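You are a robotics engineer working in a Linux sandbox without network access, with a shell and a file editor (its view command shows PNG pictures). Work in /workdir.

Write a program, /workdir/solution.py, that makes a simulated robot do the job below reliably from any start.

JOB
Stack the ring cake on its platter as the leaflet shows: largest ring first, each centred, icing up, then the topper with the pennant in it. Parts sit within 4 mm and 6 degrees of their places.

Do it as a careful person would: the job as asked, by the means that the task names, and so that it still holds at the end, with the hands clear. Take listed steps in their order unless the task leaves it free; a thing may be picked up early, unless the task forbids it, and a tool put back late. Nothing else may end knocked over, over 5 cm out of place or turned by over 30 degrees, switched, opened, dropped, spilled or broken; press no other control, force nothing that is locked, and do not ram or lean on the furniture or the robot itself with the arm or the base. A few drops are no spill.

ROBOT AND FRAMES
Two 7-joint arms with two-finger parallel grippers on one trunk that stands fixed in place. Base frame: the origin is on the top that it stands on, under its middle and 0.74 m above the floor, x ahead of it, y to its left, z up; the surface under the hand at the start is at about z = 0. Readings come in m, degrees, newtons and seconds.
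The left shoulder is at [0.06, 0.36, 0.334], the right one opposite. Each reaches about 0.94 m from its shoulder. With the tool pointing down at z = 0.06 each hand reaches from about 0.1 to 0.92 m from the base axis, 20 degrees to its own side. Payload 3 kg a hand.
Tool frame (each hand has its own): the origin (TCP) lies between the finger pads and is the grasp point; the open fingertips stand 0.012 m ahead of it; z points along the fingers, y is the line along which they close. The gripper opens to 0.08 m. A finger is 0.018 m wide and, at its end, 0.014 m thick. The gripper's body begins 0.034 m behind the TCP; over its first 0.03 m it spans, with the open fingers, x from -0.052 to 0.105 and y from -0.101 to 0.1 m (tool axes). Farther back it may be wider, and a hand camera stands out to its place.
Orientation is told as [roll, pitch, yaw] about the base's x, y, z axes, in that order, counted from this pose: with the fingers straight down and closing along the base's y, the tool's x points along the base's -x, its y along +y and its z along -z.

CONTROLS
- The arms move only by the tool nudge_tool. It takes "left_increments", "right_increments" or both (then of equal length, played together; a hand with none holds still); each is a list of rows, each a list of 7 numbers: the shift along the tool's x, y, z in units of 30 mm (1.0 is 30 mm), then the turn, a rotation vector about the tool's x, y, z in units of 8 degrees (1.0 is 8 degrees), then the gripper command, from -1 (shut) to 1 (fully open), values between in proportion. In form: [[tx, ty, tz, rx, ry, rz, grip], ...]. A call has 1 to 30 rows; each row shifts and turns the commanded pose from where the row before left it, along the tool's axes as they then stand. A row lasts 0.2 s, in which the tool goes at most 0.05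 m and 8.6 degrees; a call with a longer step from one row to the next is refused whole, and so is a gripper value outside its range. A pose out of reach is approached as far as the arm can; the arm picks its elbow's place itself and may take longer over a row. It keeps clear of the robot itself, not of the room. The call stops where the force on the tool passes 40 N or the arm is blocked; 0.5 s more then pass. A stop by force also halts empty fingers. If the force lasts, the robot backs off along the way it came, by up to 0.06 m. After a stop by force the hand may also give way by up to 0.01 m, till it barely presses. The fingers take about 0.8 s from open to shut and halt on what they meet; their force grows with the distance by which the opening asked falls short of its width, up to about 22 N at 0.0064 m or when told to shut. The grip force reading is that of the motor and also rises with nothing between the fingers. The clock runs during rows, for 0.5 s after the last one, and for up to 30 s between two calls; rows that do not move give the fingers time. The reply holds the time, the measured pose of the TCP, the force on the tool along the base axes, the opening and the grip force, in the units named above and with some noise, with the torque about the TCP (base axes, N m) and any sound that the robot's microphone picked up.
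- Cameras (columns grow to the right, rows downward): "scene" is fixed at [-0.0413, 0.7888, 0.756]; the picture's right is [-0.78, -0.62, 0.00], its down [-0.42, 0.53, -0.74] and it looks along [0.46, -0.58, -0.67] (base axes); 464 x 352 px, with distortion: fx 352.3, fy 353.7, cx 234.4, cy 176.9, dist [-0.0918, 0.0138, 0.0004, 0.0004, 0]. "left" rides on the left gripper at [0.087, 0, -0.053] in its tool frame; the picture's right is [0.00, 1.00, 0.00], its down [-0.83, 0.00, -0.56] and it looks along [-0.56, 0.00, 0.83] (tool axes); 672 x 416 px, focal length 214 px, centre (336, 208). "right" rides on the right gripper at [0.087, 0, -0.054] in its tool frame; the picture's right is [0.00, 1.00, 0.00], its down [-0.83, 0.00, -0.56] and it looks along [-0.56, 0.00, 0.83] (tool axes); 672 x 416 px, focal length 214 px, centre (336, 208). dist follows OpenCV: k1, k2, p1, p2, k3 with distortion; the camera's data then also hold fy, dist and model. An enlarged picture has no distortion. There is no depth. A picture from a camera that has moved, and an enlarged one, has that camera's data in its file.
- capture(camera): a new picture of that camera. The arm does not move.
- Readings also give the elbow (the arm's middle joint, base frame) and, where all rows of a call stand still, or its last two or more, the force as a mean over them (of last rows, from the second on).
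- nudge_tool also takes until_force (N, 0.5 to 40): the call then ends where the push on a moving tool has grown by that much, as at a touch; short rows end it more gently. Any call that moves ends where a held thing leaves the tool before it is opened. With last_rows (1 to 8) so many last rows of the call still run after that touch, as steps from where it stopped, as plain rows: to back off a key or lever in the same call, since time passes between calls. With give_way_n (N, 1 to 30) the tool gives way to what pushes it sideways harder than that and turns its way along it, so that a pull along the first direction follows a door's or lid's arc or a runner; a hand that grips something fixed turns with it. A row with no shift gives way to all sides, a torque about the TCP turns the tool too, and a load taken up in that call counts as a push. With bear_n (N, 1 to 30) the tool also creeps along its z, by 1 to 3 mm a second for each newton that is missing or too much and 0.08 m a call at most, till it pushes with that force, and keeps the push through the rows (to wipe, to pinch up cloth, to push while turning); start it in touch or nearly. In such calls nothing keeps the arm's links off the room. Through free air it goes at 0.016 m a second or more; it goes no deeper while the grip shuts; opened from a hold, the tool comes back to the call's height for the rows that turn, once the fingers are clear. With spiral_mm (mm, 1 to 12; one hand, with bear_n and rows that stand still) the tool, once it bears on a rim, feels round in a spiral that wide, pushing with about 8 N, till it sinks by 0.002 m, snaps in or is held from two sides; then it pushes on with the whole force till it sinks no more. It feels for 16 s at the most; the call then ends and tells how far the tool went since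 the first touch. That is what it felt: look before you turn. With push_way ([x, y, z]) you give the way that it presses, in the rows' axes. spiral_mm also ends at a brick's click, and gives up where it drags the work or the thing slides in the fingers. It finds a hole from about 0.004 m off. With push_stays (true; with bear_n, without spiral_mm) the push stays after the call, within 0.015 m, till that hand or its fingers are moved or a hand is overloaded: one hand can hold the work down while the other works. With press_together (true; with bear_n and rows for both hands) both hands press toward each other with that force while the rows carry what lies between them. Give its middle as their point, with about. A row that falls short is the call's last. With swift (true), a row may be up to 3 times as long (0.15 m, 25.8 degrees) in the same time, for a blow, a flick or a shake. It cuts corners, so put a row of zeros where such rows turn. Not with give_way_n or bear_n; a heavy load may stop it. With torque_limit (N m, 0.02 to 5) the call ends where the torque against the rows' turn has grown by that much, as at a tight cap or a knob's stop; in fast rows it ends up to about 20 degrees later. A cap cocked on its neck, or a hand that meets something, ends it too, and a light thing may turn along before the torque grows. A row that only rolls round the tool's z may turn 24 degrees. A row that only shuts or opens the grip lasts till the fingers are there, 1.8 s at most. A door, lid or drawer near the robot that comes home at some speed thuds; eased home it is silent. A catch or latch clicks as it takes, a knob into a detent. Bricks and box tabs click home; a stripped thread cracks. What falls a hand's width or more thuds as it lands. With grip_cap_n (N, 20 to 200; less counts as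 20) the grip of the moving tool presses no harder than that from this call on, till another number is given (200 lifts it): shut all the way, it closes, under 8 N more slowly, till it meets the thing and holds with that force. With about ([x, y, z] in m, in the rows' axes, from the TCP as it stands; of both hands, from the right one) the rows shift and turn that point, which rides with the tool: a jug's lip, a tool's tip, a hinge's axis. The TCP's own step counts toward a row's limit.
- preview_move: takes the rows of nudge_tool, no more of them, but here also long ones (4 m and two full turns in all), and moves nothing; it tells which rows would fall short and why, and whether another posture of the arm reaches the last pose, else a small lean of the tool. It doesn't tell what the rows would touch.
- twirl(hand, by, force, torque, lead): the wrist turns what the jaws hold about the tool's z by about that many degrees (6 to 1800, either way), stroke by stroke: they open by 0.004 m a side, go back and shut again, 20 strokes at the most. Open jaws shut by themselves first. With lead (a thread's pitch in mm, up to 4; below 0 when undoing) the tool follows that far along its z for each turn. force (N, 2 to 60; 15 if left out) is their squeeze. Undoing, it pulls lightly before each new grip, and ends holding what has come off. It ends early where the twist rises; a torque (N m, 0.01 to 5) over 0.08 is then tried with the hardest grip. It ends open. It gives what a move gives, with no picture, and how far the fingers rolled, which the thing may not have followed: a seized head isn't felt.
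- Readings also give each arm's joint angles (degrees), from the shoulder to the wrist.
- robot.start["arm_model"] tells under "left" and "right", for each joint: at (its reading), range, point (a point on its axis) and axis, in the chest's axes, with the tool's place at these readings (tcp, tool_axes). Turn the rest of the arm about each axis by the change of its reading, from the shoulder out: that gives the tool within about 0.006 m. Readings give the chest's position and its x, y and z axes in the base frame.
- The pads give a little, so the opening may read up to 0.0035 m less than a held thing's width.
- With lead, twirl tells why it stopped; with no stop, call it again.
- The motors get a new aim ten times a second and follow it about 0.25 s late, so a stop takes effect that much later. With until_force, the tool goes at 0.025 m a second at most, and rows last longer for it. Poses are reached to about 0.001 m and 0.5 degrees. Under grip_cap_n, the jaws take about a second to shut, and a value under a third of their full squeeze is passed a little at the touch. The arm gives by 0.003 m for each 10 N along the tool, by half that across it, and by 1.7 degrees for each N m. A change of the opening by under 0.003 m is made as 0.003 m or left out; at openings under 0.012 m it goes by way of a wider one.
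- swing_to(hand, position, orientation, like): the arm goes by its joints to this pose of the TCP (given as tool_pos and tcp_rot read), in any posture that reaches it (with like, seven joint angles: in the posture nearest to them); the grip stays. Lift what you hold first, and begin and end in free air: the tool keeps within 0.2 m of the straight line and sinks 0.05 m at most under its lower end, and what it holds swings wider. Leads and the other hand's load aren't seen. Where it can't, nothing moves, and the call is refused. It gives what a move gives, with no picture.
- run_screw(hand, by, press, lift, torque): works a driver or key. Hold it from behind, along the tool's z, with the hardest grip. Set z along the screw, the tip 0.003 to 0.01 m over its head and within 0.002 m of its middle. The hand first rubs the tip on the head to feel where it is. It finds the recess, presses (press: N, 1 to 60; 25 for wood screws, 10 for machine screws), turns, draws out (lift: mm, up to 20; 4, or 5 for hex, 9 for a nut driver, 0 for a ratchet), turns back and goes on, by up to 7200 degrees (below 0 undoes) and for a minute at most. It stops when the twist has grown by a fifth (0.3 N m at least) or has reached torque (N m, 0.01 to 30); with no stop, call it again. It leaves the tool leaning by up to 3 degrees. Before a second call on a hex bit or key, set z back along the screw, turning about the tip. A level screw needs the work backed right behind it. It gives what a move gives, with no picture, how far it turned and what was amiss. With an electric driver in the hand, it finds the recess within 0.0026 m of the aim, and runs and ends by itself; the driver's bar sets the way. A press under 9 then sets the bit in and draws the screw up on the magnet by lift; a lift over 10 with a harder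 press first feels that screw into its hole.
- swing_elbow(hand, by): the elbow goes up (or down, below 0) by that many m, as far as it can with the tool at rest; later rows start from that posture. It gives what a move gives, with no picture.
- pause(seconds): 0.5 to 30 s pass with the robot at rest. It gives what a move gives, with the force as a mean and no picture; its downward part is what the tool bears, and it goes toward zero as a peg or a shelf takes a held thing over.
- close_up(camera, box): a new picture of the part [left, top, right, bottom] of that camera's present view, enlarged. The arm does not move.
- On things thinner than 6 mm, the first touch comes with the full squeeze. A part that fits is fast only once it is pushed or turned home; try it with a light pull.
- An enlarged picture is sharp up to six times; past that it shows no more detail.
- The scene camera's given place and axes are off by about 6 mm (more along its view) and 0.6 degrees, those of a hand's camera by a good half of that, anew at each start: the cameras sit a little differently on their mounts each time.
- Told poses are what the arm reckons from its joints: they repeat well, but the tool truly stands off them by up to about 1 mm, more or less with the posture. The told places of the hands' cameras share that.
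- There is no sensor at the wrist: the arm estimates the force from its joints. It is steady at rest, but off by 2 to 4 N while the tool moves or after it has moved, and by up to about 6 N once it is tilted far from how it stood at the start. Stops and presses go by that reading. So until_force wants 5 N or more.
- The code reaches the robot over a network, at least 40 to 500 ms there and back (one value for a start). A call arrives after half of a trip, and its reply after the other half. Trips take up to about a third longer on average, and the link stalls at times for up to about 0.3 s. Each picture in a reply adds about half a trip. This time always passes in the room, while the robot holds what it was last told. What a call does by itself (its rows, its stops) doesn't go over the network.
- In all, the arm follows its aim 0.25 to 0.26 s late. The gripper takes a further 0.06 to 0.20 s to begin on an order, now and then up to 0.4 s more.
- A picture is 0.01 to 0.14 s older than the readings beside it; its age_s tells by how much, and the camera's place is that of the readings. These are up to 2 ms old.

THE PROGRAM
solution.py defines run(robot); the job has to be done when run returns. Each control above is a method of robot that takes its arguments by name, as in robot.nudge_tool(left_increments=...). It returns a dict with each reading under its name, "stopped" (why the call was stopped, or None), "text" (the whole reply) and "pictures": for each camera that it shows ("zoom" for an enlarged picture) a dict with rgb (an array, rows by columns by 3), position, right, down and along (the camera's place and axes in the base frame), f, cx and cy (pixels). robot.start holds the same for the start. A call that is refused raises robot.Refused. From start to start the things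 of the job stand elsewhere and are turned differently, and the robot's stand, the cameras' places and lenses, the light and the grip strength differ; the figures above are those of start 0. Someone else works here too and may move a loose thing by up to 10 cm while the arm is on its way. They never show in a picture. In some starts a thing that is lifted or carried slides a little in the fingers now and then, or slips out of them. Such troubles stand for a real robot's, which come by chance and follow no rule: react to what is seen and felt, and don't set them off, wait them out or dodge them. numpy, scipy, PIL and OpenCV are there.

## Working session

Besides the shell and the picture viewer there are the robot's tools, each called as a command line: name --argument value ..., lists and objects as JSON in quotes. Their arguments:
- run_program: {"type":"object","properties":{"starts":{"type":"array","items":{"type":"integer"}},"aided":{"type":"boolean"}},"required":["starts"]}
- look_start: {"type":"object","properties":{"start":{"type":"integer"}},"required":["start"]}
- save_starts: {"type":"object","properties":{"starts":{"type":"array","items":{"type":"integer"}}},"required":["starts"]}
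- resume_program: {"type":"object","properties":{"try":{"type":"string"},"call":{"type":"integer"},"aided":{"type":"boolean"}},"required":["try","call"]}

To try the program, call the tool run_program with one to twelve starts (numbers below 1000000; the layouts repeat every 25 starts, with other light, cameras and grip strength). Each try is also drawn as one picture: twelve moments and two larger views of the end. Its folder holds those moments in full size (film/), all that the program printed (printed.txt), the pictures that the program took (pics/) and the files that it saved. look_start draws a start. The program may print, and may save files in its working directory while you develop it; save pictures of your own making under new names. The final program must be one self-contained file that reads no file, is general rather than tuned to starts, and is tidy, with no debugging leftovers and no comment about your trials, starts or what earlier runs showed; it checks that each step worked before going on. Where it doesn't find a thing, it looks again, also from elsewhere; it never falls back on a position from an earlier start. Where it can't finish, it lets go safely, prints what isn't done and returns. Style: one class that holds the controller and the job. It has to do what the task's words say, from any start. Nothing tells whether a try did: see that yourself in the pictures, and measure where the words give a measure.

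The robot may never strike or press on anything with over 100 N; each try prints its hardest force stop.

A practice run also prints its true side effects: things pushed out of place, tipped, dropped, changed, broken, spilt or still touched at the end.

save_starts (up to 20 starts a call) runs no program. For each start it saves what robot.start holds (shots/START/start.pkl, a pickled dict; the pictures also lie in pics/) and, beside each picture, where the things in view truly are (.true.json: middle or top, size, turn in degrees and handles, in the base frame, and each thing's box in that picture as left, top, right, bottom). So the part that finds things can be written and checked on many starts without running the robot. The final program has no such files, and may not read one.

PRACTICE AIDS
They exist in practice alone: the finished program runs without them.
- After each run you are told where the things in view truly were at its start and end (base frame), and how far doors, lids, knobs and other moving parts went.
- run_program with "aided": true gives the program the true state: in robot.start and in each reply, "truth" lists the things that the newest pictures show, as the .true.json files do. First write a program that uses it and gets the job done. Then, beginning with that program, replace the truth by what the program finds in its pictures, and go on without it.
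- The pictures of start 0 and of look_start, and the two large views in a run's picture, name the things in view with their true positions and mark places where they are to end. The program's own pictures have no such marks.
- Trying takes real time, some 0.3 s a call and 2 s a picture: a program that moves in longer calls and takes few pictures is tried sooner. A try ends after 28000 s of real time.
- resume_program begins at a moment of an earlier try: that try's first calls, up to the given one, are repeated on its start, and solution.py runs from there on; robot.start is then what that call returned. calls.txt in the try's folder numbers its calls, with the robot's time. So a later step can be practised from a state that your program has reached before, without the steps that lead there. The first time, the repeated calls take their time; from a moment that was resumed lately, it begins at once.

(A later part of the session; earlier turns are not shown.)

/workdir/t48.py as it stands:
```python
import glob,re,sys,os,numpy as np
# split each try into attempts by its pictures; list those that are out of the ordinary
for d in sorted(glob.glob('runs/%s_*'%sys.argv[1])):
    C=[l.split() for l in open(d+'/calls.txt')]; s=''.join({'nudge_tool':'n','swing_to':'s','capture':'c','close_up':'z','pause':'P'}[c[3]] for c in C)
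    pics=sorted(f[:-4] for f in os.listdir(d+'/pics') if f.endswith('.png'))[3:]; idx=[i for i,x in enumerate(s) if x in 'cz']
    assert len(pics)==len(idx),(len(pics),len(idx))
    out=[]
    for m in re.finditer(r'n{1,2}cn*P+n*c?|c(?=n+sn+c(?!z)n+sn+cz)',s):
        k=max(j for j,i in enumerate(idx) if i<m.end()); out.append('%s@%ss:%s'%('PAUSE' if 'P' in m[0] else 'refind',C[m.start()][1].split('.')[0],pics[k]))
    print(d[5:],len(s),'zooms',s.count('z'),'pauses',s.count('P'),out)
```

```bash
cd /workdir; cat solution.py | sed -n 1,640p
```

```text
"""Stacks a ring cake on its platter and crowns it with the topper and the pennant.

Things are found in the hands' cameras by their colours and measured by their outlines. Large rings are carried on
fingers spread in the hole, small ones in a light pinch. Each part is checked in its place before the next is taken.
Lengths are in m; a ring is named by its diameter in mm. A part's frame lies on its axis, where it bears on its seat.
"""
from itertools import product
from types import SimpleNamespace

import cv2
import numpy as np
from scipy.spatial.transform import Rotation

UP = np.array([0.0, 0.0, 1.0])
FINGERS_DOWN = np.diag([-1.0, 1.0, -1.0])
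HANDS = ("right", "left")
SIDE = {"right": -1, "left": 1}
OTHER = {"right": "left", "left": "right"}
CAMERA = np.array([0.087, 0.0, -0.053])  # in the tool's frame
TIP_AHEAD = 0.012
FINGER_HALF = 0.009
FINGER_THICK = 0.01345
SWING_HEIGHT = 0.32
SIGHT_BIAS = 0.0004  # seen at a slant, the seat seems this much farther from the camera than it is

BOARD_HEIGHT = 0.005
RINGS = tuple(range(150, 40, -10))
PARTS = (*RINGS, "topper", "pennant")
SMALL_RINGS = (70, 60, 50)  # those that fit between the fingers
OVER_CAKE = 0.06  # a part nearer than this to the platter's axis is on or over the cake
RING_HEIGHT = 0.013
RING_WALL = 0.0168
PLATTER_HEIGHT = 0.020
TOPPER_HEIGHT = 0.031
PEG_LENGTH = 0.010
SOCKET_DEPTH = 0.026
TOPPER_RADIUS = 0.0119
FLANGE_RADIUS = 0.016
STICK_RADIUS = 0.003
KNOB = np.array([0.0, 0.0, 0.082])
FLAG_TIP = np.array([0.0, -0.041, 0.0645])

# Colour contrasts, as weights on the logarithms of red, green and blue.
WARM = np.array([1.0, 0.0, -1.0])
RED = np.array([1.0, -1.0, 0.0])
BLUE = np.array([0.0, 1.0, -1.0])
LIGHT = np.full(3, 1 / 3)
ANY = np.zeros(3)
BOARD_COLOUR = np.array([0.0, 0.20, 0.26])


def frame(position, rotation=None):
    """A pose as a 4 x 4 matrix."""
    pose = np.eye(4)
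    pose[:3, 3] = position
    if rotation is not None:
        pose[:3, :3] = rotation
    return pose


def turn(vector):
    """The rotation matrix of a rotation vector."""
    return Rotation.from_rotvec(vector).as_matrix()


def facing(yaw, pitch=0.0):
    """A hand's rotation for a yaw and a pitch in degrees; a positive pitch raises its camera."""
    return Rotation.from_euler("yz", [pitch, yaw], degrees=True).as_matrix() @ FINGERS_DOWN


def raised(pose, height):
    """A pose moved straight up."""
    return frame(height * UP) @ pose


def upright(pose):
    """Tells whether a thing stands, rather than lies."""
    return pose[2, 2] > 0.8


def sideways(pose):
    """Tells whether a hand's fingers point to the side, rather than down."""
    return pose[2, 2] > -0.7


def between(before, after):
    """The shift and the rotation vector that lead from one pose to another, in the axes of the first."""
    change = np.linalg.inv(before) @ after
    return change[:3, 3], Rotation.from_matrix(change[:3, :3]).as_rotvec()


def waypoints(path, step):
    """Fills a path with poses that are one row's shift and turn apart at the most."""
    poses = path[:1]
    for before, after in zip(path, path[1:]):
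        shift, spin = between(before, after)
        count = int(np.ceil(max(np.linalg.norm(shift) / step, np.degrees(np.linalg.norm(spin)) / 8.3) - 1e-6))
        poses += [before @ frame(part * shift, turn(part * spin)) for part in np.linspace(0, 1, count + 1)[1:]]
    return poses


def place_points(pose, points):
    """Brings points from the frame of a pose into the outer frame."""
    return points @ pose[:3, :3].T + pose[:3, 3]


def circle(radius, height, count):
    """Points on a level circle round the origin."""
    angle = np.linspace(0, 2 * np.pi, count, endpoint=False)
    return np.c_[radius * np.cos(angle), radius * np.sin(angle), np.full(count, height)]


def unit(vectors):
    """Vectors scaled to the length 1."""
    return vectors / np.maximum(np.linalg.norm(vectors, axis=-1, keepdims=True), 1e-12)


def longest_run(flags):
    """The first and last index of the longest stretch of true values."""
    changes = np.flatnonzero(np.diff(np.r_[0, flags, 0, 1, 0].astype(int))).reshape(-1, 2)
    return changes[np.diff(changes).argmax()] - [0, 1]


def rim_edge(eye, radius, height, count, side=0):
    """A level circle seen from `eye`: its points and outward normals; with `side`, its near (1) or far (-1) part."""
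    points = circle(radius, height, count)
    facing_eye = np.sum(unit(points - height * UP) * unit(eye - points), axis=1)
    points = points[{0: facing_eye < 2, 1: facing_eye > 0.25, -1: facing_eye < -0.02}[side]]
    return points, unit(np.cross(points - eye, np.cross(UP, points)))


def side_edges(eye, radius, heights):
    """The two sides of an upright cylinder seen from `eye`."""
    toward, distance = unit(eye * [1, 1, 0]), np.hypot(*eye[:2])
    if distance < 3 * radius:
        return np.zeros((0, 3)), np.zeros((0, 3))
    aside = np.cross(UP, toward) * np.sqrt(1 - (radius / distance) ** 2)
    normals = np.repeat(toward * radius / distance + [aside, -aside], len(heights), axis=0)
    return radius * normals + np.outer(np.tile(heights, 2), UP), normals


def foot_edge(eye, radius):
    """The rounded lower end of an upright stick seen from `eye`."""
    ray = unit(radius * UP - eye)
    across = unit(np.cross(ray, UP))
    normals = circle(1, 0, 32)[:, :2] @ [across, np.cross(ray, across)]
    normals = normals[normals[:, 2] < -0.05]
    return radius * (UP + normals), normals


def flag_edges(eye):
    """The two free sides of the pennant's flag seen from `eye`."""
    roots = np.repeat([[0, -0.003, 0.052], [0, -0.003, 0.0775]], 30, axis=0)
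    points = roots + np.tile(np.linspace(0.1, 0.85, 30), 2)[:, None] * (FLAG_TIP - roots)
    normals = unit(np.cross(points - eye, FLAG_TIP - roots))
    return points, normals * np.sign(normals[:, 2:] * (roots - FLAG_TIP)[:, 2:])


def mid_radius(size):
    """The radius of the middle of a ring's wall; `size` is the ring's diameter in mm."""
    return size / 2000 - RING_WALL / 2


def ring_edges(eye, size):
    """The inner and outer outline of a ring, whose wall is a rectangle with rounded corners in section."""
    middle = mid_radius(size) + 0.00025
    outward = np.tile(circle(1, 0, max(48, size * 2 // 3)), (2, 1))
    sight = np.c_[outward @ eye - middle, np.full(len(outward), eye[2] - RING_HEIGHT / 2)]
    sides, spread = np.repeat([1, -1], len(outward) // 2), np.pi / 2
    for _ in range(3):
        angle = np.arctan2(sight[:, 1], sight[:, 0]) + sides * spread
        normal = np.c_[np.cos(angle), np.sin(angle)]
        corner = np.where(normal[:, 1:] > 0, 0.0055, 0.004)
        section = np.sign(normal) * ([RING_WALL / 2 - 0.00025, RING_HEIGHT / 2] - corner) + corner * normal
        spread = np.arccos(np.minimum(np.sum(section * normal, axis=1) / np.linalg.norm(sight, axis=1), 1))
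    section += [middle, RING_HEIGHT / 2]
    return section[:, :1] * outward + section[:, 1:] * UP, normal[:, :1] * outward + normal[:, 1:] * UP


def fences(board):
    """Points that mark off the leaflet behind the board and the trug, with what is in it, at the board's right end."""
    (near, right), (far, left) = board
    leaflet = [[far + 0.013 + z / 2, (left + right) / 2 + y, z, 0]
               for y in np.arange(-0.225, 0.23, 0.015) for z in np.arange(0, 0.27, 0.015)]
    section = ((0.01, 0.02), (0.01, 0.035), (0.01, 0.05), (0.01, 0.065), (0.03, 0.07), (0.06, 0.08), (0.09, 0.085))
    trug = [[x, right - out, z, 0] for x in np.arange(near - 0.015, far + 0.03, 0.015) for out, z in section]
    return np.array(leaflet + trug)


class RingCake:
    """The controller of both arms, what they know of the table, and the job."""

    def __init__(self, robot):
        self.robot = robot
        self.readings = robot.start
        chest = np.array(robot.start["chest position"])
        self.shoulder = {h: chest + robot.start["arm_model"][h]["point"][0] for h in HANDS}
        self.aim = {h: self.tool(h) for h in HANDS}  # the commanded poses
        self.opening = {h: 0.08 for h in HANDS}  # the commanded openings
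        self.held = {h: None for h in HANDS}  # the load's name and its pose in the tool's frame
        self.working = set(HANDS)  # the hands that are not parked
        self.hand = HANDS[0]  # the hand that was last sent somewhere
        self.mount = {h: np.eye(4) for h in HANDS}  # corrections of the cameras' poses
        self.cast = {h: np.zeros(3, np.float32) for h in HANDS}  # corrections of their colours
        self.camera = {h: self.view(h, robot.start["pictures"][h]) for h in HANDS}
        self.board = None  # two opposite corners
        self.area = None  # the points of the ground grid on which things may lie
        self.fixtures = np.zeros((0, 4))
        self.things = {}  # the poses in which things were last seen
        self.home = {}  # and those in which they were first seen
        self.stack = []  # the parts that are on the platter
        self.done = 0  # how many of them were found in their places
        self.upset = False  # whether the last attempt may have disturbed the part beneath
        self.undermined = False  # whether the top ring lacks a sound bed
        self.icing_up = True  # whether it shows its icing

    # ------------------------------------------------------------------ controller

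    def tool(self, hand):
        """A hand's measured pose."""
        rotation = Rotation.from_euler("xyz", self.readings[hand + "_tcp_rot"], degrees=True)
        return frame(self.readings[hand + "_tool_pos"], rotation.as_matrix() @ FINGERS_DOWN)

    def nudge(self, hand, rows, **options):
        """Plays rows with one hand and returns why they were stopped, if they were."""
        self.readings = self.robot.nudge_tool(**{hand + "_increments": rows}, **options)
        return self.readings["stopped"]

    def move(self, hand, path, step=0.04, settle=1, **options):
        """Moves a hand through a list of poses. Fails if it meets something, falls short or loses its load."""
        for _ in range(12):
            poses = waypoints([self.aim[hand], *path], step)
            poses += poses[-1:] * settle
            rows = [np.r_[shift / 0.03, np.degrees(spin) / 8, self.opening[hand] / 0.04 - 1].tolist()
                    for shift, spin in map(between, poses, poses[1:31])]
            stopped = self.nudge(hand, rows, **options) if rows else None
            self.aim[hand], path = poses[len(rows)], poses[len(rows) + 1:]
            if stopped or np.linalg.norm((self.tool(hand) - self.aim[hand])[:3, 3]) > 0.004:
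                self.aim[hand] = self.tool(hand)
                if "left the tool" not in str(stopped) or not self.feels_hold(hand):
                    return False
                nearest = np.linalg.norm((poses - self.aim[hand]) * [0.3, 0.3, 0.3, 1], axis=(1, 2)).argmin()
                path = poses[nearest + 1:] or poses[-1:]
            elif not path:
                return True
        return False

    def set_opening(self, hand, width):
        """Drives the fingers to an opening and returns their measured opening and force."""
        self.opening[hand] = width
        if self.nudge(hand, [[0.0] * 6 + [float(width / 0.04 - 1)]] * 2):
            self.aim[hand] = self.tool(hand)
        return self.readings[hand + "_gripper_width"], self.readings[hand + "_gripper_force"]

    def feels_hold(self, hand):
        """Tells whether something keeps the fingers from closing or from spreading."""
        pinching = self.held[hand] and self.held[hand][0] in SMALL_RINGS
        for _ in range(3):
            width, force = self.readings[hand + "_gripper_width"], self.readings[hand + "_gripper_force"]
            if (force > 0.35 and width > 0.004) or (not pinching and self.opening[hand] - width > 0.0006):
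                return True
            self.readings = self.robot.pause(seconds=0.5)
        return False

    def posture(self, hand, pose):
        """How far the wrist is from the shoulder, across the tool and in all, and the angle of the last joint."""
        axis = pose[:3, 2]
        flange = pose[:3, 3] - 0.207 * axis - self.shoulder[hand]
        outward = pose[:3, :3].T @ flange
        across = np.hypot(*outward[:2]) - 0.088
        roll = (SIDE[hand] * np.degrees(np.arctan2(-outward[1], -outward[0])) + 225) % 360 - 225
        return across, np.hypot(across, outward[2]), roll

    def ease(self, hand, pose):
        """Rates how well an arm reaches a pose: 1 with room to spare, below 0 not at all."""
        if sideways(pose):
            outward = (pose[:3, 3] - self.shoulder[hand]) * [1, 1, 0]
            aligned = unit(pose[:3, 2] * [1, 1, 0]) @ unit(turn(-0.9 * SIDE[hand] * UP) @ outward)
            return min((aligned - 0.95) / 0.05, (np.linalg.norm(outward) - 0.5) / 0.05, -2 * pose[2, 0])
        across, span, roll = self.posture(hand, pose)
        apart = np.hypot(*(pose[:3, 3] - 0.207 * pose[:3, 2] - self.shoulder[OTHER[hand]])[:2])
        near = min(across - 0.195, span - 0.222, apart - 0.235) / 0.03
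        return min(near, (0.709 - span) / 0.06, (roll + 180) / 70, (95 - roll) / 50, 1.0)

    # ------------------------------------------------------------------ room

    def shape(self, name):
        """Balls (x, y, z, radius) that fill a thing, in the thing's frame."""
        if name in RINGS:
            parts = [(circle(mid_radius(name), RING_HEIGHT / 2, name // 3), RING_WALL / 2)]
        elif name == "platter":
            parts = [(circle(radius, -0.01, count), 0.01) for radius, count in ((0.08, 60), (0.05, 20), (0.02, 8))]
        elif name == "topper":
            parts = [(circle(0.011, 0.003, 10), 0.005), (np.outer([0.001, 0.012, 0.022], UP), 0.012)]
        else:
            flag = [[0, -out, z] for z in (0.058, 0.065, 0.072) for out in np.arange(0.006, 0.04, 0.006)]
            parts = [(np.outer(np.arange(0.004, 0.082, 0.004), UP), 0.0045), (np.array(flag), 0.004)]
        return np.vstack([np.c_[points, np.full(len(points), radius)] for points, radius in parts])

    def obstacles(self, *ignored):
        """Balls that fill all that is known to stand on the table, but for the ignored things."""
        balls = [self.fixtures]
        for name, pose in self.things.items():
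            if name not in ignored:
                shape = self.shape(name)
                balls.append(np.c_[place_points(pose, shape[:, :3]), shape[:, 3]])
        return np.vstack(balls)

    def hand_boxes(self, opening, load=None):
        """The centres and half sizes of boxes that fill the hand and its load, in the tool's frame."""
        spans = [(-0.02, 0.02, -0.102, 0.102, -0.11, -0.034), (-0.055, 0.03, -0.018, 0.018, -0.11, -0.05),
                 (0.02, 0.118, -0.016, 0.016, -0.1, -0.048), (-0.05, 0.05, -0.05, 0.093, -0.3, -0.11)]
        for side in (1, -1):
            for half, thick, back, front in ((0.009, 0.014, -0.008, TIP_AHEAD), (0.0105, 0.021, -0.02, -0.008),
                                             (0.0105, 0.026, -0.034, -0.02)):
< truncated lines 316-416 >
...axes = Rotation.from_matrix(np.c_[picture["right"], picture["down"], picture["along"]]).as_matrix()
        return SimpleNamespace(hand=hand, tool=self.tool(hand), opening=self.readings[hand + "_gripper_width"],
                               eye=frame(picture["position"], axes) @ self.mount[hand],
                               f=picture["f"], centre=np.array([picture["cx"], picture["cy"]]) - 0.5,
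                               colour=np.log(np.asarray(picture["rgb"], np.float32) + 8))

    def look(self, hand, point=None, zoom=1.0):
        """Takes a picture with a hand's camera, enlarged round a point if one is given."""
        if point is None:
            return self.view(hand, self.robot.capture(camera=hand)["pictures"][hand])
        camera = self.camera[hand]
        size = np.array(camera.colour.shape[1::-1])
        pixel = self.project(camera, place_points(camera.tool @ np.linalg.inv(self.tool(hand)), point))
        half = size / zoom / 2
        pixel = np.clip(np.nan_to_num(pixel), half, size - half)
        box = [*(pixel - half).tolist(), *(pixel + half).tolist()]
        return self.view(hand, self.robot.close_up(camera=hand, box=box)["pictures"]["zoom"])

    def project(self, view, points):
        """The pixels at which points appear; NaN for those behind the camera."""
        local = (points - view.eye[:3, 3]) @ view.eye[:3, :3]
        return view.centre + view.f * local[..., :2] / np.where(local[..., 2:] > 0.02, local[..., 2:], np.nan)

    def sample(self, view, points):
        """The colours seen at a table of points, freed of the camera's colour cast; NaN outside the picture."""
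        if not points.size:
            return points
        pixels = np.nan_to_num(self.project(view, points), nan=-9).clip(-9, 9000).astype(np.float32)
        return cv2.remap(view.colour, pixels, None, cv2.INTER_LINEAR, borderValue=(np.nan,) * 3) - self.cast[view.hand]

    def outline(self, name, pose, eye):
        """A thing's edges seen from `eye`, in its own frame: points, normals, and the contrast that falls across."""
        eye = place_points(np.linalg.inv(pose), eye)
        if name in self.stack and name in RINGS:
            points, normals = ring_edges(eye, name)
            inner = np.hypot(points[:, 0], points[:, 1]) < mid_radius(name)
            parts = [(points[inner], normals[inner], WARM if name > 130 else LIGHT)]
        elif name in RINGS:
            parts = [(*ring_edges(eye, name), WARM)]
        elif name == "platter":
            parts = [(*rim_edge(eye, 0.0795, 0, 120), LIGHT), (*rim_edge(eye, 0.083, 0, 120), -LIGHT)]
        elif name == "topper":
            side = -1 if eye[2] > TOPPER_HEIGHT else 1
            parts = [(*rim_edge(eye, TOPPER_RADIUS, TOPPER_HEIGHT, 48, side), -side * RED),
                     (*rim_edge(eye, TOPPER_RADIUS, 0.0231, 48, 1), RED),
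                     (*rim_edge(eye, TOPPER_RADIUS, 0.0159, 48, 1), -RED),
                     (*rim_edge(eye, TOPPER_RADIUS, 0.0071, 48, 1), RED),
                     (*side_edges(eye, TOPPER_RADIUS, np.r_[0.009:0.0151:0.001, 0.024:0.0301:0.001]), RED)]
            if unit(eye - TOPPER_HEIGHT * UP)[2] > 0.2:
                parts.append((*rim_edge(eye, 0.00345, TOPPER_HEIGHT, 32), -LIGHT))
            if unit(eye)[2] < -0.8:
                parts = [(*rim_edge(eye, FLANGE_RADIUS, 0, 48), -LIGHT)]
        else:
            grips = [np.linalg.inv(load[1])[2, 3] for load in self.held.values() if load and load[0] == name]
            bare = grips or not upright(pose)
            top = 0.014 if grips and unit(eye[:2])[1] < -0.9 else min([0.071, *grips]) - 0.019
            parts = [(*side_edges(eye, STICK_RADIUS, np.arange(0.003 if bare else 0.029, top, 0.001)), ANY),
                     (*side_edges(eye, 0.0045, KNOB[2] + np.linspace(-0.001, 0.001, 5)), WARM)]
            if bare:
                parts.append((*foot_edge(eye, STICK_RADIUS), ANY))
            if bare and not grips:
                parts.append((*flag_edges(eye), -BLUE))
        return [np.vstack([np.broadcast_to(part[column], part[0].shape) for part in parts]) for column in range(3)]

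    def hidden(self, view, points, balls):
        """Tells which points lie behind one of the balls or behind a finger of the hand that looks."""
        rays = points - view.eye[:3, 3]
        length = np.linalg.norm(rays, axis=1, keepdims=True)
        centres = balls[:, :3] - view.eye[:3, 3]
        along = rays / length @ centres.T
        behind = (np.sum(centres ** 2, axis=1) - along ** 2 < balls[:, 3] ** 2) & (along < length - balls[:, 3])
        centres, halves = (part[4:] for part in self.hand_boxes(view.opening))
        centres = centres - place_points(np.linalg.inv(view.tool), view.eye[:3, 3])
        rays = (rays @ view.tool[:3, :3])[:, None] + 1e-9
        middle, half = centres / rays, np.abs(halves / rays)
        return behind.any(1) | ((middle - half).max(2) < np.minimum((middle + half).min(2), 1)).any(1)

    def edges(self, view, name, pose, reach, balls):
        """Searches across a thing's expected outline.

        Returns the outline's visible points, their normals, the offsets of the edges found (NaN where
        there is none) and the size of a pixel there.
        """
        points, normals, contrast = self.outline(name, pose, view.eye[:3, 3])
        points, normals = place_points(pose, points), normals @ pose[:3, :3].T
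        pixel = 1e-4 / np.linalg.norm(self.project(view, points + 1e-4 * normals) - self.project(view, points), axis=1)
        step = np.maximum(np.nan_to_num(pixel) / 2, reach / 16)
        ticks = np.arange(-21, 22)
        colours = self.sample(view, points[:, None] + (step[:, None] * ticks)[..., None] * normals[:, None])
        visible = np.isfinite(colours[:, 16:27]).all((1, 2)) & ~self.hidden(view, points, balls)
        points, normals, contrast, pixel, step, colours = (
            array[visible] for array in (points, normals, contrast, pixel, step, colours))
        inside = (colours[:, :-10] + colours[:, 2:-8]) / 2
        change = np.nan_to_num(inside - (colours[:, 8:-2] + colours[:, 10:]) / 2)
        signed = contrast.any(1, keepdims=True)
        strength = np.where(signed, np.einsum("pkc,pc->pk", change, contrast), np.linalg.norm(change, axis=2))
        if name in RINGS or name == "pennant":
            golden = (inside @ WARM > (0.3 if name in RINGS else 0.15)) & (inside @ RED < 0.6)
            strength *= golden | (contrast @ BLUE < 0)[:, None]
        distance = np.abs(ticks[5:-5]) * step[:, None] / np.maximum(reach, 2 * pixel)[:, None]
        best = np.argmax(strength * (1 - 0.3 * distance ** 2) * (distance <= 1), axis=1)
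        rows = np.arange(len(best))
        window = np.exp(np.nan_to_num(colours[rows[:, None], best[:, None] + np.arange(11)]))
        fall = -np.diff(np.einsum("pkc,pc->pk", window, np.where(signed, contrast, change[rows, best])), axis=1)
        fall = np.maximum(fall - 0.4 * fall.max(1, keepdims=True), 0) + 1e-9
        offsets = (ticks[best] + fall @ np.arange(0.5, 10) / fall.sum(1)) * step
        return points, normals, np.where(strength[rows, best] > 0.25, offsets, np.nan), pixel

    def fit(self, views, guesses, reach=0.01, camera_error=(0.0005, 0.002)):
        """Refines the poses of things, and of the cameras on their mounts, by the edges in the views.

        `guesses` gives each thing's pose and its spread (level, height, tilt). Returns the poses, the
        share of each outline that was found, and the corrections of the two cameras.
        """
        spread = [[level, level, height, tilt, tilt, tilt] for _, (level, height, tilt) in guesses.values()]
        spread = np.r_[np.ravel(spread), np.tile(np.repeat(camera_error, 3), 2)]
        state, poses, share = np.zeros(len(spread)), {}, {}
        for reach in (reach, reach, reach / 2, 0.003, 0.002, 0.001, None):
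            steps = [frame(part[:3], turn(part[3:])) for part in state.reshape(-1, 6)]
            for (name, (pose, _)), change in zip(guesses.items(), state.reshape(-1, 6)):
                poses[name] = frame(pose[:3, 3] + change[:3], turn(pose[:3, :3] @ change[3:]) @ pose[:3, :3])
            if reach is None:
                return poses, share, dict(zip(HANDS, steps[-2:]))
            slopes, misses, tolerances = [], [], []
            for index, name in enumerate(guesses):
                balls, found = self.screens(name, poses), []
                for view in views:
                    camera = len(guesses) + HANDS.index(view.hand)
                    eye = view.eye @ steps[camera]
                    points, normals, offsets, pixel = self.edges(SimpleNamespace(**{**vars(view), "eye": eye}),
                                                                 name, poses[name], reach, balls)
                    found.append(np.abs(offsets) < np.maximum(pixel, 0.0008))
                    slope = np.zeros((len(points), len(steps), 2, 3))
                    slope[:, index, 0], slope[:, camera, 0] = normals, -normals @ eye[:3, :3]
                    slope[:, index, 1] = np.cross(points - poses[name][:3, 3], normals) @ poses[name][:3, :3]
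                    slope[:, camera, 1] = -np.cross(points - eye[:3, 3], normals) @ eye[:3, :3]
                    noise, seen = np.hypot(pixel, 0.0004), np.isfinite(offsets)
                    slopes.append((slope.reshape(-1, len(spread)) * spread / noise[:, None])[seen])
                    misses.append((offsets / noise)[seen])
                    tolerances.append((np.maximum(reach / 4, pixel / 2) / noise)[seen])
                found = np.concatenate(found)
                share[name] = found.sum() / max(len(found), 30)
            slopes, misses, tolerances = np.vstack(slopes), np.concatenate(misses), np.concatenate(tolerances)
            change = np.zeros(len(spread))
            for _ in range(5):
                weighted = slopes.T / (1 + ((misses - slopes @ change) / tolerances) ** 2)
                change = np.linalg.solve(weighted @ slopes + np.eye(len(spread)),
                                         weighted @ misses - state / np.maximum(spread, 1e-12))
            state += change * spread

    def screens(self, name, poses):
        """The balls that may hide a part of the thing."""
        shapes = [np.zeros((0, 4))]
        carried = {load[0]: self.tool(hand) @ load[1] for hand, load in self.held.items() if load}
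        on_top = name in self.stack or name in carried
        for other, pose in {**self.things, **carried, **poses}.items():
            if other not in (name, "platter") and not (on_top and other in self.stack):
                shape = self.shape(other)
                shapes.append(np.c_[place_points(pose, shape[:, :3]), shape[:, 3]])
        return np.vstack(shapes)

    def probes(self, name, stance):
        """Pairs of points in a thing's frame, and the contrast that is expected from the first to the second."""
        if name in RINGS:
            middle = mid_radius(name)
            return [(circle(middle + side * 0.006, 0.008, 16), circle(middle + side * 0.0145, 0.008, 16), WARM / 0.8)
                    for side in (1, -1)]
        if name == "platter":
            return [(circle(radius, 0, 32), circle(0.0812, 0, 32), LIGHT / 0.3) for radius in (0.076, 0.086)]
        if name == "topper" and upright(stance):
            return [(circle(0.006, 0.026, 12), circle(0.026, 0.026, 12), RED / 0.6)]
        if name == "topper" and stance[2, 2] < -0.8:
            flange = circle(0.012, 0, 12)
            return [(flange, 1.9 * flange, LIGHT / 0.8), (0.25 * flange - PEG_LENGTH * UP, flange, WARM / 0.3),
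                    (flange, 1.9 * flange, WARM / 0.25)]
        if name == "topper":
            arc = circle(TOPPER_RADIUS, 0, 8)[3:6]
            low, white, high, flange = (arc + height * UP for height in (0.0115, 0.0195, 0.027, 0.003))
            return [(low, white, RED / 0.6), (high, white, RED / 0.6), (low, flange * [1.3, 1.3, 1], RED / 0.6),
                    (high[::2], high[::2] * [0, 2.4, 1], RED / 0.6), (flange * [1.3, 1.3, 1], low, LIGHT / 0.5)]
        flag = np.array([[0, -0.01, 0.059], [0, -0.01, 0.069], [0, -0.018, 0.064], [0, -0.028, 0.064]])
        pairs = [(np.outer([0.03, 0.037, 0.044, 0.05], UP), flag, WARM / 1.2), (np.tile(KNOB, (4, 1)), flag, WARM / 2)]
        if upright(stance):
            return pairs + [(np.tile(KNOB, (6, 1)), circle(0.01, KNOB[2], 6), WARM / 0.6)]
        stick = np.outer([0.005, 0.018, 0.032, 0.046, 0.082], UP)
        aside = unit(np.cross(stance[2, :3], UP)) * 0.009
        around = np.array([[0, -0.024, 0.048], [0, -0.033, 0.054], [0, -0.033, 0.075], [0, -0.022, 0.081]])
        pairs += [(np.repeat(around, 3, axis=0), np.tile(flag[:3], (4, 1)), BLUE / 0.3)]
        return pairs + [(stick, stick + side * aside, WARM / 0.6) for side in (1, -1)]

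    def ground(self, height):
        """A level grid of points, 2 mm apart, over the space ahead of the robot."""
        x, y = np.meshgrid(np.arange(0.08, 0.66, 0.002), np.arange(-0.5, 0.75, 0.002), indexing="ij")
        return np.stack([x, y, np.full_like(x, height)], axis=-1)

    def search(self, name, views, stances):
        """Slides a thing's probes over the board in each stance and returns the best pose with its score."""
        best, best_score, ground, area = None, 0.0, self.ground(0), self.area
        for other in set(RINGS) & set(self.things) - {name}:
            if name in RINGS and abs(other - name) < 35:
                area = area & (np.linalg.norm(ground[..., :2] - self.things[other][:2, 3], axis=2) > 0.015)
        for view in views:
            plans = {}
            for stance in stances:
                score, count = 0, 0
                for first, second, contrast in self.probes(name, stance):
                    for pair in zip(place_points(stance, first), place_points(stance, second)):
                        values = []
                        for x, y, z in np.rint(np.array(pair) / 0.002).astype(int):
                            key = (z, *contrast)
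                            if key not in plans:
                                plan = self.sample(view, self.ground(z * 0.002)) @ contrast.astype(np.float32)
                                plans[key] = np.pad(plan, 50, constant_values=np.nan)
                            values.append(plans[key][50 + x:x - 50, 50 + y:y - 50])
                        score, count = score + np.fmin(np.fmax(values[0] - values[1], 0), 1), count + 1
                score = cv2.GaussianBlur(score / count, (0, 0), 0.8) * area
                cell = np.unravel_index(score.argmax(), score.shape)
                if score[cell] > best_score:
                    best, best_score = frame(ground[cell]) @ stance, score[cell]
        return best, best_score

    # ------------------------------------------------------------------ finding

    def find_board(self, views):
        """Finds the board as the large cool-coloured patch on the table, and each camera's colour cast on it."""
```

```bash
cd /workdir; python t48.py 058; for s in 223 228 231; do echo == $s; cat runs/058_start$s/printed.txt | tail -5; ls runs/058_start$s | head; done; grep -n pause runs/058_start228/calls.txt; head -5 runs/058_start228/calls.txt
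```

```text
058_start222 452 zooms 45 pauses 0 ['refind@107s:085_right']
058_start223 466 zooms 45 pauses 0 []
058_start224 439 zooms 43 pauses 0 []
058_start225 435 zooms 43 pauses 0 []
058_start226 431 zooms 43 pauses 0 []
058_start227 439 zooms 43 pauses 0 []
058_start228 505 zooms 48 pauses 9 ['refind@186s:162_right', 'PAUSE@494s:446_right']
058_start229 452 zooms 45 pauses 0 ['refind@350s:269_right']
058_start230 468 zooms 45 pauses 0 ['refind@248s:213_left']
058_start231 453 zooms 45 pauses 1 ['refind@304s:236_right', 'PAUSE@518s:402_left']
058_start232 434 zooms 43 pauses 0 []
058_start233 433 zooms 43 pauses 0 []
== 223
The cake is stacked, with topper and pennant.
calls.txt
film
film.png
pics
printed.txt
solution.py
== 228
The cake is stacked, with topper and pennant.
calls.txt
film
film.png
pics
printed.txt
solution.py
== 231
The cake is stacked, with topper and pennant.
calls.txt
film
film.png
pics
printed.txt
solution.py
392:392 496.1 s pause
393:393 497.2 s pause
394:394 498.3 s pause
395:395 499.4 s pause
396:396 500.4 s pause
397:397 501.6 s pause
398:398 502.6 s pause
399:399 503.7 s pause
400:400 504.8 s pause
1 2.9 s swing_to
2 3.6 s nudge_tool
3 4.4 s nudge_tool
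4 5.9 s swing_to
5 6.8 s nudge_tool
```

```bash
cd /workdir; cat solution.py | sed -n 640,960p
```

```text
        """Finds the board as the large cool-coloured patch on the table, and each camera's colour cast on it."""
        ground = self.ground(BOARD_HEIGHT)
        warmth = np.nan_to_num(np.fmin.reduce([self.sample(view, ground) @ WARM for view in views]), nan=1)
        level = np.percentile(warmth, 15)
        rows = longest_run((warmth < level + 0.12).mean(1) > 0.12)
        columns = longest_run((warmth[rows[0]:rows[1] + 1] < level + 0.35).mean(0) > 0.15)
        if level > 0.15 or np.ptp(rows) < 120 or np.ptp(columns) < 350:
            return False
        self.board = ground[rows, columns, :2]
        self.area = np.all(np.abs(ground[..., :2] - self.board.mean(0)) < np.ptp(self.board, axis=0) / 2 + 0.02, axis=2)
        self.fixtures = fences(self.board)
        for view in views:
            colours = self.sample(view, ground)[self.area]
            bare = colours[colours @ WARM < np.nanpercentile(colours @ WARM, 50)]
            self.cast[view.hand] += np.median(bare, axis=0) - BOARD_COLOUR
        return True

    def stances(self, name):
        """The ways in which a thing may rest, each as a list of poses; the usual one comes first."""
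        if name == "pennant":  # standing, lying on the board, lying along the platter's rim
            ways = [(-0.001, 0, [0], 30), (0.003, 89, [0, 180], 6), (0.023, 89, [35, 145], 6)]
        elif name == "topper":  # standing, lying, upside down
            ways = [(0.013, 0, [0], 360), (0.016, 99, [0], 12), (TOPPER_HEIGHT, 180, [0], 360)]
        elif name == "platter":
            ways = [(PLATTER_HEIGHT, 0, [0], 360)]
        else:  # flat, leaning on something
            ways = [(0, 0, [0], 360), (0.01, 20, [0], 45)]
        return [[frame((BOARD_HEIGHT + height) * UP, Rotation.from_euler("zyz", angles, degrees=True).as_matrix())
                 for angles in product(rolls, [tilt], range(0, 360, step))] for height, tilt, rolls, step in ways]

    def spot(self, name, views, ways=None):
        """Searches the views for a thing, and notes the pose that explains its colours and its outline best."""
        best, best_score = None, 0
        for rank, stances in enumerate(ways or self.stances(name)):
            pose, score = self.search(name, views, stances)
            if score > 0.45:
                poses, share, _ = self.fit(views, {name: (pose, (0.005, 0.004, 0.2) if rank else (0.005, 0, 0))}, 0.004)
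                score += share[name] - 0.08 * (rank > 0)
                if share[name] > 0.45 and score > best_score:
                    best, best_score = poses[name], score
        if best is not None:
            self.note(name, best)
        return best is not None

    def note(self, name, pose):
        """Notes where a thing is; what stands on the platter goes with it."""
        if name == "platter" and self.stack:
            shift = frame(pose[:3, 3] - self.things[name][:3, 3])
            self.things.update({part: shift @ self.things[part] for part in self.stack})
        self.things[name] = pose
        self.home.setdefault(name, pose)

    def see(self, view, name, shifts=([0, 0, 0],)):
        """Tells whether a resting thing is about where it was, or at one of the shifts from there, and notes it."""
        spread, reach = ((0.002, 0, 0.02), 0.003) if name == "pennant" else ((0.01, 0, 0), 0.01)
        if not upright(self.things[name]):
            spread, reach = (0.003, 0.0005, 0.04), 0.005
        fits = []
        for shift in shifts:
            fits.append(self.fit([view], {name: (frame(shift) @ self.things[name], spread)}, reach))
            if fits[-1][1][name] > 0.9:
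                break
        poses, share, _ = max(fits, key=lambda fit: fit[1][name])
        found = share[name] > (0.25 if name == "pennant" else 0.45)
        if found:
            self.note(name, poses[name])
        return found

    def find(self, name):
        """Looks for a thing from above: first where it was last, then all along the board."""
        spots = [self.things[name][:2, 3]] if name in self.things else []
        spots += list(self.board.mean(0) + [(0, 0), (0, 0.28), (0, -0.28), (-0.08, 0.14), (-0.08, -0.14)])
        for spot in spots:
            hand = "left" if spot[1] > 0.15 else "right"
            view = self.look_down(hand, spot, 0.36)
            if view and self.spot(name, [view]):
                if self.things[name][2, 2] > 0.99 and name != "pennant":
                    return True
                spot = self.things[name][:2, 3]
                views = [self.look_down(hand, spot + shift, 0.25) for shift in ((0.05, 0.07), (0.05, -0.07))]
                if self.spot(name, [view, *filter(None, views)]):
                    return True
        return False

    def enlarge(self, view, name):
        """Returns an enlarged picture of the ring below the camera, and its pose, with the height told by its size."""
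        pose = self.things[name]
        view = self.look(view.hand, place_points(pose, RING_HEIGHT * UP), 1750 * (view.eye - pose)[2, 3] / (name + 15))
        return view, self.fit([view], {name: (pose, (0.002, 0.01, 0))}, 0.003)[0][name]

    def shows_icing(self, view, name, pose):
        """Tells whether the white marks of icing are seen on the outer slope of a ring."""
        warmth = self.sample(view, place_points(pose, circle(mid_radius(name) + 0.0048, 0.0115, 720))[None]) @ WARM
        return np.mean(warmth < 0.7 * np.nanmedian(warmth)) > 0.02

    def hole_is_clear(self, view, name, pose):
        """Tells whether a ring's hole is free of bright crust, as it is unless the ring beneath lies astray."""
        radii = np.r_[mid_radius(name), (name / 2000 - RING_WALL) * np.linspace(0.3, 0.85, 8)]
        points = np.stack([place_points(pose, circle(radius, RING_HEIGHT / 2, 90)) for radius in radii])
        gold = np.exp(self.sample(view, points)) @ WARM
        return np.mean(gold[1:] > 0.62 * np.nanmedian(gold[0])) < 0.08

    def browning(self, name, upper):
        """The spectrum of a ring's browning along the circle on which ring `upper` rests, or None if it isn't seen."""
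        centre = self.things[name][:3, 3]
        view = self.look_down(self.hand, centre, centre[2] + 0.2)
        if not view or not self.see(view, name):
            return None
        view, pose = self.enlarge(view, name)
        radii = mid_radius(upper) + np.linspace(0, 0.003, 16)
        rounded = np.maximum(np.abs(radii - mid_radius(name)) - 0.0027, 0)
        heights = RING_HEIGHT - 0.0055 + np.sqrt(0.0055 ** 2 - rounded ** 2)
        points = np.stack([place_points(pose, circle(*band, 360)) for band in zip(radii, heights)])
        bands = (self.sample(view, points) @ RED).reshape(4, 4, -1).mean(1)
        spectrum = np.fft.rfft(np.nan_to_num(bands - np.nanmean(bands)))[:, :25] * np.sqrt(np.arange(25))
        spectrum[:, :3] = 0
        return spectrum / np.linalg.norm(spectrum)

    def find_turn(self, name):
        """Notes how a ring is turned against the one that is to bear it, by the pattern of browning that they share."""
        lower, upper = self.browning(name + 10, name), self.browning(name, name)
        if lower is not None and upper is not None:
            match = 180 * np.fft.irfft(np.sum(upper * lower.conj(), axis=0), 360)
            if match.max() > 0.55:
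                self.things[name] = self.things[name] @ frame(0, turn(np.radians(match.argmax()) * UP))

    def survey(self):
        """Finds the board and the things on it, and calibrates the hands' cameras on the rings."""
        for x, pitch in ((0.42, 22), (0.38, 10), (0.46, 0)):
            views = [self.look(hand) for hand, y in (("right", -0.1), ("left", 0.34))
                     if self.travel(hand, frame([x, y, 0.28], facing(0, pitch)))]
            if self.find_board(views):
                break
        else:
            return False
        for name in (*RINGS, "platter", "topper", "pennant"):
            pose, score = self.search(name, views, self.stances(name)[0])
            if score > 0.45:
                self.things[name] = pose
        for hand, y, yaw, pitch in (("left", 0.27, -110, 10), ("left", 0.17, 70, 0),
                                    ("right", -0.23, 110, 10), ("right", -0.03, -70, 0)):
            pose = frame([*(self.board.mean(0) + [0.04, y]), 0.16], facing(yaw, pitch))
            while self.clearance(pose, self.hand_boxes(self.opening[hand]), self.obstacles()) < 0.03:
                pose = raised(pose, 0.01)
            if self.travel(hand, pose):
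                views.append(self.look(hand))
        rings = {name: (self.things[name], (0.01, 0.0002, 0)) for name in RINGS if name in self.things}
        if len(rings) < 3:
            return False
        self.mount = self.fit(views, rings, 0.012, camera_error=(0.004, 0.007))[2]
        for view in (*views, *self.camera.values()):
            view.eye = view.eye @ self.mount[view.hand]
        self.find_board(views[:2])
        for name in (*RINGS, "platter", "topper", "pennant"):
            if not self.spot(name, views, self.stances(name)[:1]):
                self.things.pop(name, None)
        for name, holder in (("topper", (0.005, 0.024)), ("pennant", (0.01, 0.018))):
            if name in self.things:
                self.fixtures = np.vstack([self.fixtures, [*self.things[name][:2, 3], *holder]])
        return "platter" in self.things or self.find("platter")

    # ------------------------------------------------------------------ planning

    def seat(self, name):
        """The pose in which a part is to end. Each ring is turned against the one below, so that it beds in calmly."""
        platter = self.things["platter"][:3, 3]
        if name in RINGS:
            level = RINGS.index(name)
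            return frame(platter + level * RING_HEIGHT * UP, turn(np.radians(15) * level * UP))
        if name == "topper":
            axis = 0.75 * self.things[RINGS[-1]][:2, 3] + 0.25 * platter[:2]
            return frame([*axis, platter[2] + len(RINGS) * RING_HEIGHT])
        return frame(place_points(self.things["topper"], (TOPPER_HEIGHT - SOCKET_DEPTH) * UP))

    def off_centre(self, pose):
        """The distance of a pose from the platter's axis."""
        return np.hypot(*(pose - self.things["platter"])[:2, 3])

    def grip_plan(self, name):
        """Returns the opening to arrive with, the opening that holds, and the fingers' offset from the axis."""
        if name == "topper":
            return 0.042, 0.017, 0.0
        if name == "pennant":
            return 0.024, 0.0, 0.0
        if name in SMALL_RINGS:
            return min(0.08, name / 1000 + 0.018), name / 1000 - 0.005, 0.0
        hole = name / 2000 - RING_WALL
        reach = min(np.sqrt(hole ** 2 - FINGER_HALF ** 2), 0.0507)
        touch = 2 * (reach - FINGER_THICK)
        return touch - 0.013, touch + 0.0024, 1.05 * (np.sqrt(hole ** 2 - reach ** 2) - FINGER_HALF)

    def grasp(self, name, yaw, pitch):
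        """The pose of the hand in the frame of the thing that it holds."""
        rotation, lean = facing(yaw, pitch), np.radians(pitch)
        if name in RINGS:
            back = TIP_AHEAD + (FINGER_HALF * np.sin(lean) - 0.0065) / np.cos(lean)
            return frame(0.008 * UP - back * rotation[:, 2] + self.grip_plan(name)[2] * facing(yaw)[:, 0], rotation)
        if abs(pitch) < 45:
            return frame((0.02 if name == "topper" else 0.071) * UP, rotation)
        height, back = (0.02, 0.006) if name == "topper" else (0.044, 0.01 + FINGER_HALF * np.cos(lean))
        return frame(height * UP - back * rotation[:, 2], rotation)

    def wide_enough(self, name, grip):
        """The opening with which to arrive for a grip; one that lies askew to the part needs more."""
        slant = abs(grip[2, 1])
        if name == "pennant":
            return (0.024 + 0.014 * slant) / np.sqrt(1.001 - slant ** 2)
        return 0.056 if name == "topper" and slant > 0.1 else self.grip_plan(name)[0]

    def grip_choices(self, hand, name, pose, pitch):
        """The ways to hold a thing in a pose with level jaws: score, roll of the wrist, yaw and pose of the hand."""
        boxes = self.hand_boxes(self.grip_plan(name)[0])
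        below = ("platter", *self.stack) if self.off_centre(pose) < OVER_CAKE and pitch >= 0 else ()
        balls = self.obstacles(name, *below)
        balls = balls[np.linalg.norm(balls[:, :2] - pose[:2, 3], axis=1) < 0.25]
        choices = []
        for yaw in range(0, 360, 10):
            grasp = pose @ self.grasp(name, yaw, pitch)
            ease = min(self.ease(hand, grasp), self.ease(hand, raised(grasp, 0.05)))
            if ease > 0 and abs(grasp[2, 1]) < 0.1 and (upright(pose) or (grasp[2, 2] < -0.85 and grasp[2, 0] > -0.2)):
                room = min(self.clearance(raised(grasp, z), boxes, balls) for z in (0, 0.03, 0.07))
                if room > 0.001:
                    choices.append((ease + 2 * min(room / 0.012, 1), self.posture(hand, grasp)[2], yaw, grasp))
        return choices

    def plan(self, name):
        """Chooses how to bring a part to its seat: the hand, its grip on the part, and its pose at the end.

        A ring that lies far astray on the cake, or on a bad bed, goes back to the board to bare the one beneath.
        """
        best, best_score, pose = None, -np.inf, self.things[name]
        astray = name in RINGS and name in self.stack and (self.undermined or self.off_centre(pose) > 0.006)
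        target = self.home[name] if astray else self.seat(name)
        pitches = (-85, -75) if not upright(pose) else (0,) if name == "pennant" else (0, 10, 18, 24, 32, 40)
        for hand, pitch in product(HANDS, pitches):
            picks, drops = (self.grip_choices(hand, name, place, pitch) for place in (pose, target))
            effort = abs(pose[1, 3] - self.shoulder[hand][1]) + upright(pose) * pitch / 25
            roll = self.posture(hand, self.aim[hand])[2]
            for (pick_score, pick_roll, yaw, _), (drop_score, drop_roll, drop_yaw, release) in product(picks, drops):
                twist = 0 if sideways(release) else abs(drop_roll - pick_roll)
                if twist > 150 or (name in RINGS[1:] and (drop_yaw - yaw) % 30):
                    continue
                if name == "pennant" and yaw % 180 != 90 * upright(pose):
                    continue
                score = pick_score + drop_score - twist / 150 - abs(pick_roll - roll) / 500 - effort
                score += 0.5 * (name not in RINGS and drop_yaw == yaw)
                if score > best_score:
                    best, best_score = (hand, self.grasp(name, yaw, pitch), release), score
        return best

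    def plan_detour(self, name):
        """Chooses how to bring a fallen part to the open middle of the board, turned handily for the next grip.

        A part that is pinched askew swings square to the jaws, and needs room for that. A topper that stands
        on its head is set down at a slant, so that it comes to lie.
        """
        best, best_score, pose, balls = None, -np.inf, self.things[name], self.obstacles(name)
        heading, inverted = np.degrees(np.arctan2(pose[1, 2], pose[0, 2])), pose[2, 2] < -0.8
        if name == "topper":
            heights, back, period, pitches = (0.0105,), 0.003, 90, (0, -12) if inverted else (0, -12, 12, 25)
        else:
            heights, back, period, pitches = (0.044, 0.028, 0.012), 0.01, 180, (0, -6, 6)
        for hand, yaw, pitch, height in product(HANDS, range(0, 360, 10), pitches, heights):
            rotation = facing(heading + yaw, pitch)
            point = place_points(pose, height * UP) - (back + FINGER_HALF * abs(rotation[2, 0])) * rotation[:, 2]
            grasp = frame(point, rotation)
            grip = np.linalg.inv(pose) @ grasp
            ease = min(self.ease(hand, grasp), self.ease(hand, raised(grasp, 0.05)))
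            if ease <= 0 or self.wide_enough(name, grip) > 0.08:
                continue
            boxes = self.hand_boxes(self.wide_enough(name, grip))
            room = min(self.clearance(raised(grasp, z), boxes, balls) for z in (0, 0.03, 0.07))
            askew = 0 if inverted else (yaw / period + 0.5) % 1 - 0.5
            squared = frame(point, turn(np.radians(askew * period) * UP)) @ frame(-point) @ pose
            loaded = self.hand_boxes(0, (name, np.linalg.inv(grasp) @ squared))
            room = min(room, self.clearance(grasp, loaded, balls) + 0.002)
            for aside in range(-80, 81, 40) if room > 0.001 else ():
                turned = facing(85 + aside + yaw, 44 if inverted else pitch)
                release = frame([*self.board.mean(0) + [0, -0.15], point[2]], turned)
                score = ease + self.ease(hand, release) + 3 * min(room / 0.008, 1) - 4 * abs(askew)
                score += 20 * height - abs(pitch) / 30 - abs(aside) / 100
                if self.ease(hand, release) > 0 and score > best_score:
                    best, best_score = (hand, grip, release), score
        return best

    def plan_sweep(self, name):
        """Chooses a hand and a level stroke of its shut fingertips that pushes a part into the open."""
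        best, best_score, pose = None, -np.inf, self.things[name]
        middle = place_points(pose, (0.042 if name == "pennant" else 0.01) * UP)
        boxes, balls, others = self.hand_boxes(0), self.obstacles(), self.obstacles(name)
        offsets = sorted(np.arange(-0.027, 0.028, 0.003), key=abs)
        for heading, yaw, pitch in product(range(0, 360, 10), range(0, 360, 90), (0, -16)):
            way, aside = facing(heading).T[:2]
            rotation = facing(heading + yaw, pitch)
            tip = np.r_[middle[:2], BOARD_HEIGHT + FINGER_HALF * abs(rotation[2, 0])]
            for offset in offsets:
                stroke = [frame(tip + along * way + offset * aside - TIP_AHEAD * rotation[:, 2], rotation)
                          for along in np.linspace(-0.065, 0.035, 5)]
                if all(self.clearance(place, boxes, others) > 0.002 for place in stroke) and all(
                        self.clearance(raised(stroke[0], z), boxes, balls) > 0.002 for z in (0, 0.03, 0.07)):
                    break
            else:
                continue
            pushed = self.hand_boxes(0, (name, np.linalg.inv(stroke[1]) @ pose))
            freed = min(self.clearance(place, pushed, others) for place in stroke[3:])
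            for hand in HANDS:
                ease = min(self.ease(hand, stroke[0]), self.ease(hand, stroke[-1]))
                score = ease + min(freed / 0.01, 1) - 200 * abs(offset) - 3 * way @ pose[:3, 2] * (name == "pennant")
                score -= 10 * np.linalg.norm(stroke[-1][:2, 3] - self.board.mean(0))
                if ease > 0 and freed > -0.002 and score > best_score:
                    best, best_score = (hand, stroke[0], 0.1 * way), score
        return best

    # ------------------------------------------------------------------ handling

    def pinch(self, hand, hold):
        """Closes the fingers lightly on a soft ring, waits till they are at rest, and tells whether they press on it.

        Fingers that stand off the opening asked correct it with a jerk, so the opening that they reach is asked next.
        """
        asked, calm = hold, 0
```

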